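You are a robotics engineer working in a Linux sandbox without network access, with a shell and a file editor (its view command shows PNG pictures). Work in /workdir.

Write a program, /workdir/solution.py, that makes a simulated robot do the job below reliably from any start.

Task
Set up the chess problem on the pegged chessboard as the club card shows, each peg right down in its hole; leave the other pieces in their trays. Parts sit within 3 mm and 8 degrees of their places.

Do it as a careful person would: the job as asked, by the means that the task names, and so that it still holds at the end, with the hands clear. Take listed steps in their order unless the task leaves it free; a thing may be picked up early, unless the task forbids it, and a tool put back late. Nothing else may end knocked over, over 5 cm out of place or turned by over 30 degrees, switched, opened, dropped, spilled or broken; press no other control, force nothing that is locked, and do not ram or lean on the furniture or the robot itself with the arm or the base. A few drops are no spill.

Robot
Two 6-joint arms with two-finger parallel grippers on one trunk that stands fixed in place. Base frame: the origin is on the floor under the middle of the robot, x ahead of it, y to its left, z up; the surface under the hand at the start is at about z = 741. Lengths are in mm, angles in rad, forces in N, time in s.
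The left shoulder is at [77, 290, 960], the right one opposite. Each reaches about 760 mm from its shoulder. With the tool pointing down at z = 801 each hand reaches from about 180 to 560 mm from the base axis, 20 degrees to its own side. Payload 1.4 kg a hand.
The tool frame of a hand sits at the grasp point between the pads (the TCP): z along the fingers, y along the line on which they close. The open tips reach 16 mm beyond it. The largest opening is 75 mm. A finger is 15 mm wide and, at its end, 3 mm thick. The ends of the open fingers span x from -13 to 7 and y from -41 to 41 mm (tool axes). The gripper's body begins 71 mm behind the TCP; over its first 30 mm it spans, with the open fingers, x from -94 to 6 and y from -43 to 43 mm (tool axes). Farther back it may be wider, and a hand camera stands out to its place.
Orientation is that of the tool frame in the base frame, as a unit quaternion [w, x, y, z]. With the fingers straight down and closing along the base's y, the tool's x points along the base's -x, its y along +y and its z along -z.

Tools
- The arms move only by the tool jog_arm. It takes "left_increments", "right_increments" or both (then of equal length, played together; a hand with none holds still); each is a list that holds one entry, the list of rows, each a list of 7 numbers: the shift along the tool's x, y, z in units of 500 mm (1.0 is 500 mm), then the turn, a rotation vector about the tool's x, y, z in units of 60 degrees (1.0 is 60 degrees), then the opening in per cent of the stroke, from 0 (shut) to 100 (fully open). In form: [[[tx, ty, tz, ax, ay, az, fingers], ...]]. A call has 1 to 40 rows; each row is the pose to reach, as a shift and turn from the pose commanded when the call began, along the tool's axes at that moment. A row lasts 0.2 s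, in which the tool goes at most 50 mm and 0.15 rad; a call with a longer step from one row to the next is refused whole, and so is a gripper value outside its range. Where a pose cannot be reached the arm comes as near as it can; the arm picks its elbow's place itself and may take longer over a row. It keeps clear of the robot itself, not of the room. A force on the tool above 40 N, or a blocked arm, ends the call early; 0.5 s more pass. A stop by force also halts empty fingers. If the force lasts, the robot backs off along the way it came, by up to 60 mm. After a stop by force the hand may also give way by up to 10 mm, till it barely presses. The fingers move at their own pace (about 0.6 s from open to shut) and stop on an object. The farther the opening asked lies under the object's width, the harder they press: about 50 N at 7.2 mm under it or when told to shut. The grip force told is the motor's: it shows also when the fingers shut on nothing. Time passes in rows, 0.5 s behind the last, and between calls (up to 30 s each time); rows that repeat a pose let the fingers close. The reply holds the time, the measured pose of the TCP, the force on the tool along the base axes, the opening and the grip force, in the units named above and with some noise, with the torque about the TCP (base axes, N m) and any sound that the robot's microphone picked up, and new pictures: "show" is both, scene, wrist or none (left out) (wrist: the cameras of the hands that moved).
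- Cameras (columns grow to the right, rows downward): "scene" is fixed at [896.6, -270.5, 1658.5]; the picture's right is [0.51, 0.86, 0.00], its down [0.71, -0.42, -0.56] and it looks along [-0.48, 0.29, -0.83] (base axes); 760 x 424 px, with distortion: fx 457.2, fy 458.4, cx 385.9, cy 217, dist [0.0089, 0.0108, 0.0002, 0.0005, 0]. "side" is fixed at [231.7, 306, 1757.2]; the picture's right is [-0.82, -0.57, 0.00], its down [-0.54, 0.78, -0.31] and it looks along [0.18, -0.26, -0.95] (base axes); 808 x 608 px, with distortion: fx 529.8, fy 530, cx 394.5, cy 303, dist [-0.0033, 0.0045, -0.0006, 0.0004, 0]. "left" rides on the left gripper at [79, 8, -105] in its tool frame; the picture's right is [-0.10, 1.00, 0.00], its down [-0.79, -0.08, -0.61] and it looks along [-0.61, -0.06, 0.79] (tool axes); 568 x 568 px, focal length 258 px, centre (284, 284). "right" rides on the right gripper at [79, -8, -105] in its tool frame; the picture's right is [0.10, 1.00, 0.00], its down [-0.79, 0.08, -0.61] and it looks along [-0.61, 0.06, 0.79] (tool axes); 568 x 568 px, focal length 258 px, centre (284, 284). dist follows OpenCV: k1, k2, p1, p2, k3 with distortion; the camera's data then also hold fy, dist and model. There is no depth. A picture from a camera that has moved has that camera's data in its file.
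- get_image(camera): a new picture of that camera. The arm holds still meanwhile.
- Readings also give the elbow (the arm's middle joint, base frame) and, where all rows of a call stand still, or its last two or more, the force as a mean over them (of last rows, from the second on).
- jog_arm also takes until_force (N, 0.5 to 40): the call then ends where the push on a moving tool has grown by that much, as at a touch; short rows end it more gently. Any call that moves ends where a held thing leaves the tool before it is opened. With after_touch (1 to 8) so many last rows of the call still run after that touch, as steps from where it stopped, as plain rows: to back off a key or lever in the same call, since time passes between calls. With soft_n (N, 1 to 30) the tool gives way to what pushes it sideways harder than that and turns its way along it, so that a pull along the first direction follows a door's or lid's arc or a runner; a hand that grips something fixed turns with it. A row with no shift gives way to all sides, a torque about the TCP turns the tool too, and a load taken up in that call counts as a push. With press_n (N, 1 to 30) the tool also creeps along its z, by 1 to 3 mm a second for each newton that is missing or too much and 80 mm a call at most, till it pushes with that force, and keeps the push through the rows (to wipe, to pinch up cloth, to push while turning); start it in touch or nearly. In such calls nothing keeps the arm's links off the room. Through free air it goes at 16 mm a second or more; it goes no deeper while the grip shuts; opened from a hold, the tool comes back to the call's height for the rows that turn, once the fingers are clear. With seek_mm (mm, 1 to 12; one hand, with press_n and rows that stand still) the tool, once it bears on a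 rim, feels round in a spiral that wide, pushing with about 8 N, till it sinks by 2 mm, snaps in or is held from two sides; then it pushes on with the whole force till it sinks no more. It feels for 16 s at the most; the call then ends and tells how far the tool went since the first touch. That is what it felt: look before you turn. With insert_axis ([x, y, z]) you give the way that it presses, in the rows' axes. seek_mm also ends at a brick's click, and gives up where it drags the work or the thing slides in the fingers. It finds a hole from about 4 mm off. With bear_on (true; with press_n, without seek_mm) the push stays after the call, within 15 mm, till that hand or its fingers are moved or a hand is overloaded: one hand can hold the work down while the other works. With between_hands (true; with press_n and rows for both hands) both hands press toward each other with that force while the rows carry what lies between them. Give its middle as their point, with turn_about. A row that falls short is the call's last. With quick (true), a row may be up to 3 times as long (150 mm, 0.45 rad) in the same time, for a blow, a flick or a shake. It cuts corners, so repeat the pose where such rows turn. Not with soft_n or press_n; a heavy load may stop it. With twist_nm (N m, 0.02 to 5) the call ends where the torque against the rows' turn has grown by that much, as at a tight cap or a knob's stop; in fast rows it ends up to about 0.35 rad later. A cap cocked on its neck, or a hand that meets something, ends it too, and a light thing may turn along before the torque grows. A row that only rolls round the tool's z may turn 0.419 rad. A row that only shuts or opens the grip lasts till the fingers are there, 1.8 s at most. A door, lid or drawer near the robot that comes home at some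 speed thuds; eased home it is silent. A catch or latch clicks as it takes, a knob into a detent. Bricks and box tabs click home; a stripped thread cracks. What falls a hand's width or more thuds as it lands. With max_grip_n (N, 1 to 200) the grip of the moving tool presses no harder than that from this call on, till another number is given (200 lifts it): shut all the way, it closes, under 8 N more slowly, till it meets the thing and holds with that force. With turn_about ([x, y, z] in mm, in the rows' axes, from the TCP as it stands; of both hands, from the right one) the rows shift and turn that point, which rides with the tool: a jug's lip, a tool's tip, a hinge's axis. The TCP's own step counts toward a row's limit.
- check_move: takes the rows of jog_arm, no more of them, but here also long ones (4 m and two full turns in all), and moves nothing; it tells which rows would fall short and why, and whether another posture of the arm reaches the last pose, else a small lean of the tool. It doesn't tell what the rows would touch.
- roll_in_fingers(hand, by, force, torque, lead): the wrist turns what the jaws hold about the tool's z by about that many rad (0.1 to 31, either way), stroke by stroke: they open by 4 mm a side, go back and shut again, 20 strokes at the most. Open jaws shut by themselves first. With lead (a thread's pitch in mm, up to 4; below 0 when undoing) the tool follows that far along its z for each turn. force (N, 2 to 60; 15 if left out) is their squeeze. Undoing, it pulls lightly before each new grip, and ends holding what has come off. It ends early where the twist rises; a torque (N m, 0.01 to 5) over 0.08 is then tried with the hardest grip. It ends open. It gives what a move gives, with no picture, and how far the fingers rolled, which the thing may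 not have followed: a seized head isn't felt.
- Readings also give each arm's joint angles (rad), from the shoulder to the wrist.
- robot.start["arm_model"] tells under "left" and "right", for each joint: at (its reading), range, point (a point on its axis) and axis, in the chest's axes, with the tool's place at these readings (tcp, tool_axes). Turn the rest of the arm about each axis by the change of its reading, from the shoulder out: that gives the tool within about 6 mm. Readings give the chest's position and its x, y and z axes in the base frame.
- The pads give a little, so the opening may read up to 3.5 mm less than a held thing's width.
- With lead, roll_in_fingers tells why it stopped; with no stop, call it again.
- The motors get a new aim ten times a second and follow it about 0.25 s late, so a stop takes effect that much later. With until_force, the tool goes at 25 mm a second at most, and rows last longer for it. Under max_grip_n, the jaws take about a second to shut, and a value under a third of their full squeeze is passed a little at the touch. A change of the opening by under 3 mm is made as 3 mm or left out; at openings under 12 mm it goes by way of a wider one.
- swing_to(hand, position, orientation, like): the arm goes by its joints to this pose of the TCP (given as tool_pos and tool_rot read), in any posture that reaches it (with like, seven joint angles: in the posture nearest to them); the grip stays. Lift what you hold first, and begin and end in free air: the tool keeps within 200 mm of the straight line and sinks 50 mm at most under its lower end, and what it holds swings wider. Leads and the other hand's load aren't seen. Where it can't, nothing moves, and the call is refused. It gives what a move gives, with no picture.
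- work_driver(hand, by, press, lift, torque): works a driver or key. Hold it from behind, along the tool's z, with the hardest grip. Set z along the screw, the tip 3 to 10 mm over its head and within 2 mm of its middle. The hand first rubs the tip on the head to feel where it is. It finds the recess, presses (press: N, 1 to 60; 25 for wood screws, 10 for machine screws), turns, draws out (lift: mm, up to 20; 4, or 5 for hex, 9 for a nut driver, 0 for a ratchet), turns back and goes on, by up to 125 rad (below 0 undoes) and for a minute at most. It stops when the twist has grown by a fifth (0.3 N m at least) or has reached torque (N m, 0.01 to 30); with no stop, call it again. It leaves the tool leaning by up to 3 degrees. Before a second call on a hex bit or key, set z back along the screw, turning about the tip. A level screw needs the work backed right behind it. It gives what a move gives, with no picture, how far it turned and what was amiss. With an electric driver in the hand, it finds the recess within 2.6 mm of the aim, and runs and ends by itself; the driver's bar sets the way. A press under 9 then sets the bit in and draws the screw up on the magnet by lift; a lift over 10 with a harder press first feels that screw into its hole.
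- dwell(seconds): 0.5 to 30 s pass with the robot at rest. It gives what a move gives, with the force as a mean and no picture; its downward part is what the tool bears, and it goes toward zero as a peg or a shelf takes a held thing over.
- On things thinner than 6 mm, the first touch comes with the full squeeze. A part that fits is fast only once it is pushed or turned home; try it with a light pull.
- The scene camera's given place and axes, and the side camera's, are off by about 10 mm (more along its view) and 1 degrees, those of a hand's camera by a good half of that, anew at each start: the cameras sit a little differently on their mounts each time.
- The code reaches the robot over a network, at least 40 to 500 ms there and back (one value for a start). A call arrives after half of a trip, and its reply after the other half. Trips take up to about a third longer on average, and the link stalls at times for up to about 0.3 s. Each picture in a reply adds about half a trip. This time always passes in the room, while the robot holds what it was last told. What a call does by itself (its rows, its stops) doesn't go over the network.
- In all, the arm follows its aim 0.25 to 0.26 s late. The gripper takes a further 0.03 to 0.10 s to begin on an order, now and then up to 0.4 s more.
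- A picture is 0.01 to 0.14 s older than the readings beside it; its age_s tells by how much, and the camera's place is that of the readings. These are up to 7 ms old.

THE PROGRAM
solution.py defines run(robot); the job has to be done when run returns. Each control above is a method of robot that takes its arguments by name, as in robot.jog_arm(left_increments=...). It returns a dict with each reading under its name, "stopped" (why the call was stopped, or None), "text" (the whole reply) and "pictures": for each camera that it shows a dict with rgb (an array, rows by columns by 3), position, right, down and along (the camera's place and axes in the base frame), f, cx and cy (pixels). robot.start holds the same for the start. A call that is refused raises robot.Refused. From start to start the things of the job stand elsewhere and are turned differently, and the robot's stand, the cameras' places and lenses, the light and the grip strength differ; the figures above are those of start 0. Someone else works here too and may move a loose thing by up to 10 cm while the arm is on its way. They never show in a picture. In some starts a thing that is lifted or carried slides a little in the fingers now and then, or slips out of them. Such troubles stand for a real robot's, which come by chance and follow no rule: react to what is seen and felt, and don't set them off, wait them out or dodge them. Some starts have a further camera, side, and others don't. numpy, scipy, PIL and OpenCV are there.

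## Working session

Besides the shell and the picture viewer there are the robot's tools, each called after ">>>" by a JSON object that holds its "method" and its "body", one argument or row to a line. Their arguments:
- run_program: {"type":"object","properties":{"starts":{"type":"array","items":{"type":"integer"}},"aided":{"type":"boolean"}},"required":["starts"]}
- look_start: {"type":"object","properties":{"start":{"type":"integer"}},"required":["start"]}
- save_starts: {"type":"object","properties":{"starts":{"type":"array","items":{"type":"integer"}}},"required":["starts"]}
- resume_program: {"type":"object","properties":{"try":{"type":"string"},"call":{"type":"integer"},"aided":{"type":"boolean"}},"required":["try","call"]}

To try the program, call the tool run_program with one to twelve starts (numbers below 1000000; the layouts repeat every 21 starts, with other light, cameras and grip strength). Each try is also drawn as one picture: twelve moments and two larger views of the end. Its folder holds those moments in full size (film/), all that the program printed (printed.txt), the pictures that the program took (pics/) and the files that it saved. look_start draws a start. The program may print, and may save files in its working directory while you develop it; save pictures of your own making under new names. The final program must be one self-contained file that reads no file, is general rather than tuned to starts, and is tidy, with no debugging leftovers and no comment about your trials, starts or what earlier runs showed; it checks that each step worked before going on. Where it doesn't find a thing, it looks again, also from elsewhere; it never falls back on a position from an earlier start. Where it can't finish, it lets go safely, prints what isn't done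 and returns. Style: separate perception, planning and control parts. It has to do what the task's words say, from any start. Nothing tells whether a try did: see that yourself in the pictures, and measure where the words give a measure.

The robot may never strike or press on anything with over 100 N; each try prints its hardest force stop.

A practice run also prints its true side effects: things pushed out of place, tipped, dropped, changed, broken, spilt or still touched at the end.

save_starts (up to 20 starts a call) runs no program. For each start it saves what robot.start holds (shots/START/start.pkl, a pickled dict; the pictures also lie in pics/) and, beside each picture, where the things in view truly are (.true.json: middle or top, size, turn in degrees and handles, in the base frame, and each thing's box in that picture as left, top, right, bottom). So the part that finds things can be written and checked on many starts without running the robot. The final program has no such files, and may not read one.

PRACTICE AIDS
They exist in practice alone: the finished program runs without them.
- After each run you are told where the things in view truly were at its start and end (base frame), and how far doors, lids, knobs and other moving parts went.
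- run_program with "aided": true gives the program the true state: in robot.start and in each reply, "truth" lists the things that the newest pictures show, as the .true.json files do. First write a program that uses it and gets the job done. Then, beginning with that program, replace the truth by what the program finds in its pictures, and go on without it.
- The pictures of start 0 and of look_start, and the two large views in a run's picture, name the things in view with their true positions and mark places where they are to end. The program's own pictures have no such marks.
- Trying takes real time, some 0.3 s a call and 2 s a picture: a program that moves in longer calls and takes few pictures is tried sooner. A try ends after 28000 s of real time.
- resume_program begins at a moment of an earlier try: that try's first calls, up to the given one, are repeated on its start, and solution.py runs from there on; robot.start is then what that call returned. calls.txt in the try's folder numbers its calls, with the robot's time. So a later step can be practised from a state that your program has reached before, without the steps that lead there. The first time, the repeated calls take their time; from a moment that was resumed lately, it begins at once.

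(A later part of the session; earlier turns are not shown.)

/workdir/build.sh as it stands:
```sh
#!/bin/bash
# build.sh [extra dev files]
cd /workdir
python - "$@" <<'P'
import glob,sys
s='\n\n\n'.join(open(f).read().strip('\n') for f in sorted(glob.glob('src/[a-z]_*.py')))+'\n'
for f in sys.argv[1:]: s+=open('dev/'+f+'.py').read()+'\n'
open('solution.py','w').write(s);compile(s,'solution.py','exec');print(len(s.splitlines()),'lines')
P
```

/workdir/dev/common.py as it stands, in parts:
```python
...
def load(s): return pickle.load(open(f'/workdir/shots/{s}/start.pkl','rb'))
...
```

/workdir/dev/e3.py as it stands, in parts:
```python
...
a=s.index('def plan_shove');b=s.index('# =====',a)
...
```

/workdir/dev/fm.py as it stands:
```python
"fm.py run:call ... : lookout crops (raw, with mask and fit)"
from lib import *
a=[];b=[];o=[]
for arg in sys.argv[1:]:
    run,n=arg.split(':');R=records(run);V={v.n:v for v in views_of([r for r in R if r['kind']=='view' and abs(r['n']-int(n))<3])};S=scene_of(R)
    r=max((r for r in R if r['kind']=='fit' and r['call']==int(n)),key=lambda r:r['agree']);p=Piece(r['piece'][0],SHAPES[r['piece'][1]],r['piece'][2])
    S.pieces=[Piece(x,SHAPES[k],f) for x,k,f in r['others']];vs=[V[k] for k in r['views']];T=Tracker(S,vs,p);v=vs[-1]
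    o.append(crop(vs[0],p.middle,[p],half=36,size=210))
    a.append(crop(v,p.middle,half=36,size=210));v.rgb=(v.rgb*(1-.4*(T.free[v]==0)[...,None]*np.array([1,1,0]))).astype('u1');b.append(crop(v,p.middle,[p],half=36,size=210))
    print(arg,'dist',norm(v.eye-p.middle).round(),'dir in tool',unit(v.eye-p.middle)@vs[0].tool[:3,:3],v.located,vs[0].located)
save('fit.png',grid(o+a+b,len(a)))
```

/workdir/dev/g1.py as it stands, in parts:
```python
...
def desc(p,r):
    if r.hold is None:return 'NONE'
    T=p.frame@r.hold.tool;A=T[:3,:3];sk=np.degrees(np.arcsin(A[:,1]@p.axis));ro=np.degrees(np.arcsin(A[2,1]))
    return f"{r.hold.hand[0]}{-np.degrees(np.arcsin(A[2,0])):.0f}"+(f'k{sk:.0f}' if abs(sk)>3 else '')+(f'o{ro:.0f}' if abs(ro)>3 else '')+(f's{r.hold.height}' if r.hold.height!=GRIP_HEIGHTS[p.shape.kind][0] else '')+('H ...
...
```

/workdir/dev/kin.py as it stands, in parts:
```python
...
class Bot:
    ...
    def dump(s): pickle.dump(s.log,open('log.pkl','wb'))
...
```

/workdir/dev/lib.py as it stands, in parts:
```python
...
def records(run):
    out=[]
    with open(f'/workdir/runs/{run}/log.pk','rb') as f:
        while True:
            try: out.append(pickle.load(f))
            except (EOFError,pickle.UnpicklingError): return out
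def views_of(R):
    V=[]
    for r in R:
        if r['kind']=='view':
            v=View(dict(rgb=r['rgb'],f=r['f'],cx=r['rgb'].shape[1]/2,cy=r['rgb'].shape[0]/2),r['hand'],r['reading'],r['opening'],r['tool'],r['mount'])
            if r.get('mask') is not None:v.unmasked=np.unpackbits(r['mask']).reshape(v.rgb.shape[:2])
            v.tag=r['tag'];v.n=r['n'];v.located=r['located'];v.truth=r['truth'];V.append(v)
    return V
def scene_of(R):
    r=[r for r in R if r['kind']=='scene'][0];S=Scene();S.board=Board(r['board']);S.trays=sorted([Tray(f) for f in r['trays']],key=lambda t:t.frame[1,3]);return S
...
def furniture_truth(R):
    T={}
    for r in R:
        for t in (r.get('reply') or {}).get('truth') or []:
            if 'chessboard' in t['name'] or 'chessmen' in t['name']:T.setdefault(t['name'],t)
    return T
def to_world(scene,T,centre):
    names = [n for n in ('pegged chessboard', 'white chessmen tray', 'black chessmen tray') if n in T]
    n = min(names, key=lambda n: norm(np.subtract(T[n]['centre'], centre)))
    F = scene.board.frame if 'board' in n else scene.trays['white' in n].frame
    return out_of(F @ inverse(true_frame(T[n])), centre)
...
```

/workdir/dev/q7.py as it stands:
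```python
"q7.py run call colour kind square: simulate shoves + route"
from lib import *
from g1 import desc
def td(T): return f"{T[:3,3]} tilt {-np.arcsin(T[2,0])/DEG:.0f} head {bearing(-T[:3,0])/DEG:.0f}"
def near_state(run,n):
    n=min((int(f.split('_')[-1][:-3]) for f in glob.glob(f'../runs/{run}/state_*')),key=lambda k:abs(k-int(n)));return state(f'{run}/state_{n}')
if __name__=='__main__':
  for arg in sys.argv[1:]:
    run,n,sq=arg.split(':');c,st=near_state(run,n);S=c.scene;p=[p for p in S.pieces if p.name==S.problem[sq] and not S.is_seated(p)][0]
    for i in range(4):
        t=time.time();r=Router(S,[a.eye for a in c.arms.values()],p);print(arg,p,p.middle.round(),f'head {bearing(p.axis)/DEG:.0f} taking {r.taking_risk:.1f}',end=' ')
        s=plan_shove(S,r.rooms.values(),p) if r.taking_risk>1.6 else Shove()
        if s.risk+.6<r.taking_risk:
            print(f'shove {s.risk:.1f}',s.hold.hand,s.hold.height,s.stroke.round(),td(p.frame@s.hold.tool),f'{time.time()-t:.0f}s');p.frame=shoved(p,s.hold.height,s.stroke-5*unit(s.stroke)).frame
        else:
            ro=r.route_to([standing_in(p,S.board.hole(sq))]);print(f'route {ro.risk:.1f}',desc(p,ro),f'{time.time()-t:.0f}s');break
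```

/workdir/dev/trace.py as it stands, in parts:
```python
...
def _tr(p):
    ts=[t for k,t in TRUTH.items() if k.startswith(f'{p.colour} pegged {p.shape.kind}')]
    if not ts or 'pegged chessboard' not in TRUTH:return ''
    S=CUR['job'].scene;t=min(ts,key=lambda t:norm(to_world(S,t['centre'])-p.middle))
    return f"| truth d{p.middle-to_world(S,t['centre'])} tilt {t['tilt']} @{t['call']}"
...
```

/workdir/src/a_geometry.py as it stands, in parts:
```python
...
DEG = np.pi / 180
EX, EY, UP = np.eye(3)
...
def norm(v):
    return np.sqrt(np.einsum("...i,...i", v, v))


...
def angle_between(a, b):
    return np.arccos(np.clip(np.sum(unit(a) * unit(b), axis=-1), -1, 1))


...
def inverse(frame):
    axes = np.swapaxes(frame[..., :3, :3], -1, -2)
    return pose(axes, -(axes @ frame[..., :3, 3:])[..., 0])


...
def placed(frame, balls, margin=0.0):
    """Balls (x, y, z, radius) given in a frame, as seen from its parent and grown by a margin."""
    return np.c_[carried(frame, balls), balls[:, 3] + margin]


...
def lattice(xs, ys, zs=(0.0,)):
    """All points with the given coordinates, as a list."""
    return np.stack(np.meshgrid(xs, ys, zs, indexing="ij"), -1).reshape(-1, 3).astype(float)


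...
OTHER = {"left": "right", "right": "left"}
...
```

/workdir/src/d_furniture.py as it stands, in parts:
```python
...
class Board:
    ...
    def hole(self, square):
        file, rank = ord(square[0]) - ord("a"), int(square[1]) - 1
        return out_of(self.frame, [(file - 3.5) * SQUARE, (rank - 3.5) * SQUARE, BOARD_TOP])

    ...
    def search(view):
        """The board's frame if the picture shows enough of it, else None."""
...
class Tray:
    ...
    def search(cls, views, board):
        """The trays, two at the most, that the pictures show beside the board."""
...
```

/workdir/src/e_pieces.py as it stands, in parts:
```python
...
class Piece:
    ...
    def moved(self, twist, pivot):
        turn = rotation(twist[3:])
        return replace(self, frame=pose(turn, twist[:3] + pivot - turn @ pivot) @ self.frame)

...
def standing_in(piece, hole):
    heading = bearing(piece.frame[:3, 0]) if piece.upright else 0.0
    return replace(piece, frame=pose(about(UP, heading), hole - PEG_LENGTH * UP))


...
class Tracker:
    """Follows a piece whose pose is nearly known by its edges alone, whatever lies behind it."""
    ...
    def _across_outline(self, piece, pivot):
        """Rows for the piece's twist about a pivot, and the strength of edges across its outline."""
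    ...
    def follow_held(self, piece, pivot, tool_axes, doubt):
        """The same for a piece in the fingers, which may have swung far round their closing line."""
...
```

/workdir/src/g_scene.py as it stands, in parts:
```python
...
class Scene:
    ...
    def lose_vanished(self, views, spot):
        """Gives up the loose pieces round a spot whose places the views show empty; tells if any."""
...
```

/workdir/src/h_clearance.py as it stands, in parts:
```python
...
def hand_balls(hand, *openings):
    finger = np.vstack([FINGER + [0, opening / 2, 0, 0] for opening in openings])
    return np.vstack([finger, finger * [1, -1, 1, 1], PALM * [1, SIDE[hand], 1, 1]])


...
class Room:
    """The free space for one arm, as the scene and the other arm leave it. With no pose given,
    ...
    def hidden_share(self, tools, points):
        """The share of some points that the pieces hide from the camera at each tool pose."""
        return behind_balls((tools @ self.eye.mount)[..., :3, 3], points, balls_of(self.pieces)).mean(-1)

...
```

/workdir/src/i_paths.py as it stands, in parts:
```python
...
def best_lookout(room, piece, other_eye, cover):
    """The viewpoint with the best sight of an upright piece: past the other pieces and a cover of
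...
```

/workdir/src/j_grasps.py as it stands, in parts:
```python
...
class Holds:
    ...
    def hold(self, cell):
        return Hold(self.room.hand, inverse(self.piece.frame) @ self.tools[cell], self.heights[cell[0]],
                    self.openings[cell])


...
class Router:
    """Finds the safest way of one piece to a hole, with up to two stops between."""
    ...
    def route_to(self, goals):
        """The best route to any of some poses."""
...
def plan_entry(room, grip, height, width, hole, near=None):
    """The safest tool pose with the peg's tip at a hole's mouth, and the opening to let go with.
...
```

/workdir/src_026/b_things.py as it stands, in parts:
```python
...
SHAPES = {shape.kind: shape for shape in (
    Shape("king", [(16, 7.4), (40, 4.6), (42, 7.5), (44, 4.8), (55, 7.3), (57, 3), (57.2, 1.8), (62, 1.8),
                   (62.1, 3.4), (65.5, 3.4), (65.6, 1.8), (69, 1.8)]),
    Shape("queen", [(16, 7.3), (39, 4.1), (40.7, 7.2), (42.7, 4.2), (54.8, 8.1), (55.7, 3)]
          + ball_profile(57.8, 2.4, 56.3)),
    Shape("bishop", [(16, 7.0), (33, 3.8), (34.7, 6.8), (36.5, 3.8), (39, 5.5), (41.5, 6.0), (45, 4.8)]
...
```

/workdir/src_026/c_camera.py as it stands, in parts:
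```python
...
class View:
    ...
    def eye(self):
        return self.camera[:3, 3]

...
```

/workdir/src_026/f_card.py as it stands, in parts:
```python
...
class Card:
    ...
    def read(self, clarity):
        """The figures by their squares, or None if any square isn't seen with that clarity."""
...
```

View /workdir/v/fit.png

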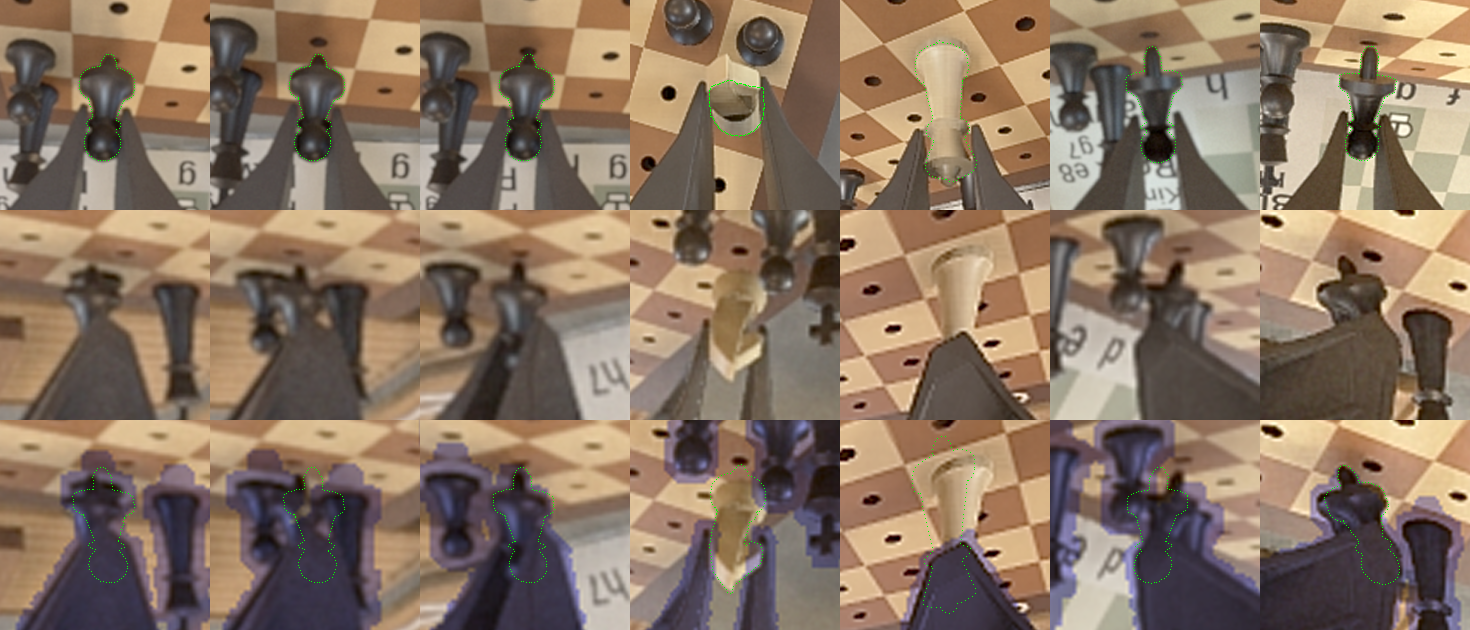

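```bash
cd /workdir/dev; export OMP_NUM_THREADS=1 OPENBLAS_NUM_THREADS=1; cat > ex_held.py <<'E'
"collects two-view held fits: all bad ones and some good ones"
from lib import *
import collections
rng=np.random.default_rng(1);os.makedirs('/workdir/held',exist_ok=True)
for run in sys.argv[1:]:
    R=records(run);V={r['n']:r for r in R if r['kind']=='view'};G=collections.defaultdict(list);FT={};TT={};SC={};sc=None
    for r in R:
        if r['kind']=='scene':sc=r
        for t in (r.get('reply') or {}).get('truth') or []:
            if 'chessboard' in t['name']:FT={**FT,t['name']:t}
        if r['kind']=='fit' and len(r['views'])==2 and r['spreads'][0]>r['spreads'][1]*1.2:G[r['call']].append(r);TT[r['call']]=FT;SC[r['call']]=sc
    k0=0
    for n,g in G.items():
        r=g[0];vs=[V.get(k) for k in r['views']];S=scene_of([SC[n]]);p=Piece(r['piece'][0],SHAPES[r['piece'][1]],r['prior'])
        if None in vs:continue
        ts=[t for v in vs for t in v['truth'] or [] if t['name']==f'{p.colour} pegged {p.shape.kind}']
        if not ts:continue
        t=min(ts,key=lambda t:norm(to_world(S,TT[n],t['centre'])-p.middle));c=to_world(S,TT[n],t['centre'])
        if norm(c-p.middle)>15:continue
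        k=int(np.argmax([a['agree']-.12*angle_between(a['piece'][2][:3,2],p.axis) for a in g]));old=replace(p,frame=g[k]['piece'][2])
        bad=norm(old.middle-c)>2.4 or abs(angle_between(old.axis,UP)/DEG-t['tilt'])>4.5
        if bad or rng.random()<.1:pickle.dump(dict(fit=r,views=vs,scene=SC[n],c=c,tilt=t['tilt'],bad=bad),open(f'/workdir/held/{run}_{n}.pk','wb'));k0+=1
    print(run,k0,end='; ',flush=True)
E
python ex_held.py $(cd ../runs; ls -d 023* 025* 026* | grep -v start29)
cat > hg.py <<'E'
"hg.py part parts: replays the collected held fits"
from lib import *
import lib
if os.environ.get('PATCH'):exec(open(os.environ['PATCH']).read(),vars(lib));from lib import *
o=[];names=[];t0=time.time()
for f in sorted(glob.glob('/workdir/held/*.pk')):
    d=pickle.load(open(f,'rb'));r=d['fit'];vs=views_of(d['views']);S=scene_of([d['scene']]);S.pieces=[Piece(a,SHAPES[k],F) for a,k,F in r['others']];p=Piece(r['piece'][0],SHAPES[r['piece'][1]],r['prior'])
    new,ag=Tracker(S,vs,p).follow_held(p,r['pivot'],r['axes'],r['spreads'][0]/2.5)
    o.append((d['bad'],norm(new.middle-d['c']),abs(angle_between(new.axis,UP)/DEG-d['tilt']),ag));names.append(f.split('/')[-1][:-3])
o=np.array(o);pickle.dump((names,o),open(f'/tmp/hg_{sys.argv[1]}.pk','wb'))
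for b in(1,0):
    x=o[o[:,0]==b];print(sys.argv[1],'bad' if b else 'good',len(x),'mean',x[:,1:].mean(0),'off',((x[:,1]>2.4)|(x[:,2]>4.5)).sum(),'far off',((x[:,1]>3.5)|(x[:,2]>8)).sum(),'unseen',(x[:,3]<Tracker.GOOD_FIT).sum(),f'{time.time()-t0:.0f}s')
E
cat > /tmp/p1.py <<'E'
NEUTRAL=float(os.environ.get('NEU',0.3))
def _improve(self, piece, pivot, ways, change, scatters):
    for scatter in scatters:
        rows, strengths = self._across_outline(piece.moved(ways @ change, pivot), pivot + ways[:3] @ change)
        rows = rows @ ways
        if len(rows) < 15:
            return 0.0, change
        if scatter:
            trials = scatter * self.TRIALS
            worth = ndimage.gaussian_filter1d(strengths / (strengths + 15), 1 + 3 * scatter)
            steps = np.clip(2 * (trials @ rows.T - self.STEPS[0]) + 0.5, 0, len(self.STEPS) - 1).astype(int)
            scores = worth[np.arange(len(rows)), steps].mean(1) - self.STIFFNESS * norm(change + trials)**2
            change = change + trials[scores.argmax()]
        else:
            nearby = strengths * np.exp(-(self.STEPS / 1.8)**4)
            peaks = np.maximum(nearby - 0.7 * nearby.max(1, keepdims=True), 1e-6)
            miss, strength = peaks @ self.STEPS / peaks.sum(1), np.minimum(nearby.max(1) / 14, 1)
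            weighted = rows.T * strength / (1 + (miss / 0.8)**2)
            change = change + np.linalg.solve(weighted @ rows + 8 * np.eye(6), 1.3 * weighted @ miss - 4 * change)
    return (np.sum(strength * np.exp(-(miss / 0.8)**2))+NEUTRAL*(self.count-len(miss))) / (self.count + 10) - self.STIFFNESS * change @ change, change
_i=Tracker.__init__
def _init(self,scene,views,piece):_i(self,scene,views,piece);self.count=len(self._across_outline(piece,piece.middle)[0])
Tracker._improve=_improve;Tracker.__init__=_init
E
(python hg.py base & PATCH=/tmp/p1.py python hg.py p1; wait)
```

```text
023_start13 4; 023_start14 9; 023_start15 4; 023_start16 7; 023_start17 4; 023_start19 8; 023_start20 10; 023_start5 17; 023_start6 3; 025_start13 3; 025_start16 0; 025_start23 4; 025_start30 5; 025_start39 5; 025_start40 0; 025_start6 0; 026_start13 8; 026_start16 10; 026_start21 5; 026_start26 9; 026_start31 8; 026_start38 7; 026_start39 2; 026_start40 7; 026_start6 3; base bad 50 mean [3.78 7.08 0.66] off 50 far off 30 unseen 0 89s
base good 92 mean [1.06 0.84 0.73] off 0 far off 0 unseen 0 89s
p1 bad 50 mean [3.7  6.9  0.67] off 44 far off 25 unseen 0 92s
p1 good 92 mean [1.06 0.88 0.73] off 0 far off 0 unseen 0 92s
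```

```bash
cd /workdir/dev; export OMP_NUM_THREADS=1 OPENBLAS_NUM_THREADS=1; python - <<'E'
import pickle,numpy as np
n,o=pickle.load(open('/tmp/hg_p1.pk','rb'))
print('; '.join(f'{a[:3]}_{a[9:]} {x[1]:.1f} {x[2]:.0f}' for a,x in zip(n,o) if x[1]>2.4 or x[2]>4.5))
E
python fm.py 023_start14:478 023_start16:906 023_start16:925 023_start5:309 023_start5:335 026_start38:571 026_start40:581
```

```text
023_13_251 2.8 3; 023_14_260 1.1 5; 023_14_282 1.0 5; 023_14_472 3.5 1; 023_14_482 1.2 10; 023_14_497 3.1 4; 023_15_585 1.7 5; 023_16_906 2.9 14; 023_16_910 1.5 18; 023_16_917 1.7 12; 023_16_925 1.3 12; 023_16_960 1.1 7; 023_20_290 2.7 2; 023_5_309 9.8 22; 023_5_335 2.7 3; 023_5_369 8.9 22; 023_5_389 8.8 6; 023_5_398 2.7 5; 023_5_402 8.2 10; 023_5_431 3.1 7; 025_13_260 3.3 0; 025_13_268 5.2 2; 025_13_272 3.7 3; 026_13_255 11.9 2; 026_13_263 5.5 1; 026_13_271 11.8 2; 026_13_281 6.5 3; 026_16_548 4.9 16; 026_16_556 4.6 15; 026_16_559 4.6 15; 026_16_771 2.8 1; 026_16_781 3.0 0; 026_16_784 2.9 1; 026_26_293 5.8 8; 026_26_300 6.0 12; 026_26_774 4.9 13; 026_26_778 5.0 13; 026_26_783 5.4 13; 026_26_793 5.1 9; 026_38_566 3.0 2; 026_40_244 0.5 5; 026_40_306 1.9 6; 026_40_428 1.0 8; 026_40_581 0.7 7
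023_start14:478 dist 343.0 dir in tool [-0.56 -0.73 -0.4 ] True True
023_start16:906 dist 341.0 dir in tool [-0.45 -0.82 -0.36] True True
023_start16:925 dist 337.0 dir in tool [ 0.51  0.78 -0.37] True True
023_start5:309 dist 344.0 dir in tool [-0.92 -0.32 -0.22] True True
023_start5:335 dist 343.0 dir in tool [-0.92 -0.31 -0.22] True True
026_start38:571 dist 344.0 dir in tool [-0.54 -0.78 -0.31] True True
026_start40:581 dist 276.0 dir in tool [-0.83 -0.53  0.17] True True
```

View /workdir/v/fit.png

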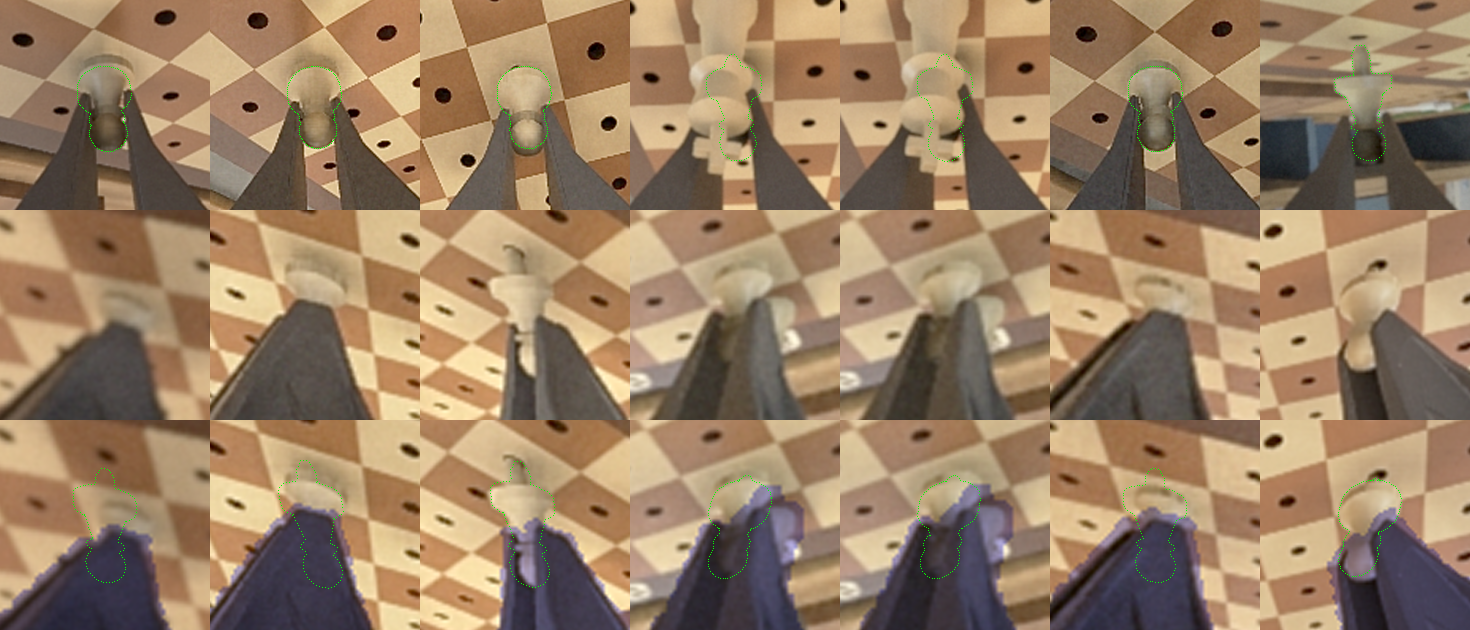

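```bash
cd /workdir; ./build.sh hook trace; cd dev; export OMP_NUM_THREADS=1 OPENBLAS_NUM_THREADS=1; cat > q46.py <<'E'
from q7 import *
c,st=near_state('026_start16',1183);S=c.scene;R=records('026_start16');V=[v for v in views_of(R) if 1183<v.n<=1188]
print(S.lose_vanished(V,np.array([360,149,760.])),[str(p) for p in S.pieces])
p=[p for p in S.pieces if p.name==('black','rook')][0];p.shape=SHAPES['pawn']
spots=lattice(np.arange(300,420,3),np.arange(80,220,3));S.search(V,spots,True);print([str(p) for p in S.pieces])
p=[p for p in S.pieces if p.name==('black','rook')][0]
r=Router(S,[a.eye for a in c.arms.values()],p);ro=r.route_to([standing_in(p,S.board.hole('e8'))]);print(desc(p,ro),ro.risk)
grip=replace(p,frame=inverse(ro.hold.tool));h=ro.hold.hand
e,o=plan_entry(Room(S,c.arms[h].eye),grip,ro.hold.height,16,S.board.hole('e8'));print(td(e))
l=best_lookout(Room(S,c.arms[OTHER[h]].eye,e),replace(grip,frame=e@grip.frame),(e@c.arms[h].eye.mount)[:3,3],placed(e,hand_balls(h,16)));print(td(l))
print(Room(S, c.arms[h].eye, ignore=[p]).hidden_share(p.frame@ro.hold.tool, p.core))
E
python q46.py
```

```text
3065 lines
False ['black king', 'black pawn', 'black pawn', 'white knight', 'white queen', 'white pawn', 'white king', 'white rook', 'white bishop', 'black rook', 'black knight', 'black queen']
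['black king', 'black pawn', 'black pawn', 'white knight', 'white queen', 'white pawn', 'white king', 'white rook', 'white bishop', 'black knight', 'black queen', 'black rook']
l-28H 1.9311903579374712
[682.48  69.68 806.25] tilt 56 head -8
[ 631.42 -117.3   878.67] tilt 50 head 75
0.0
```

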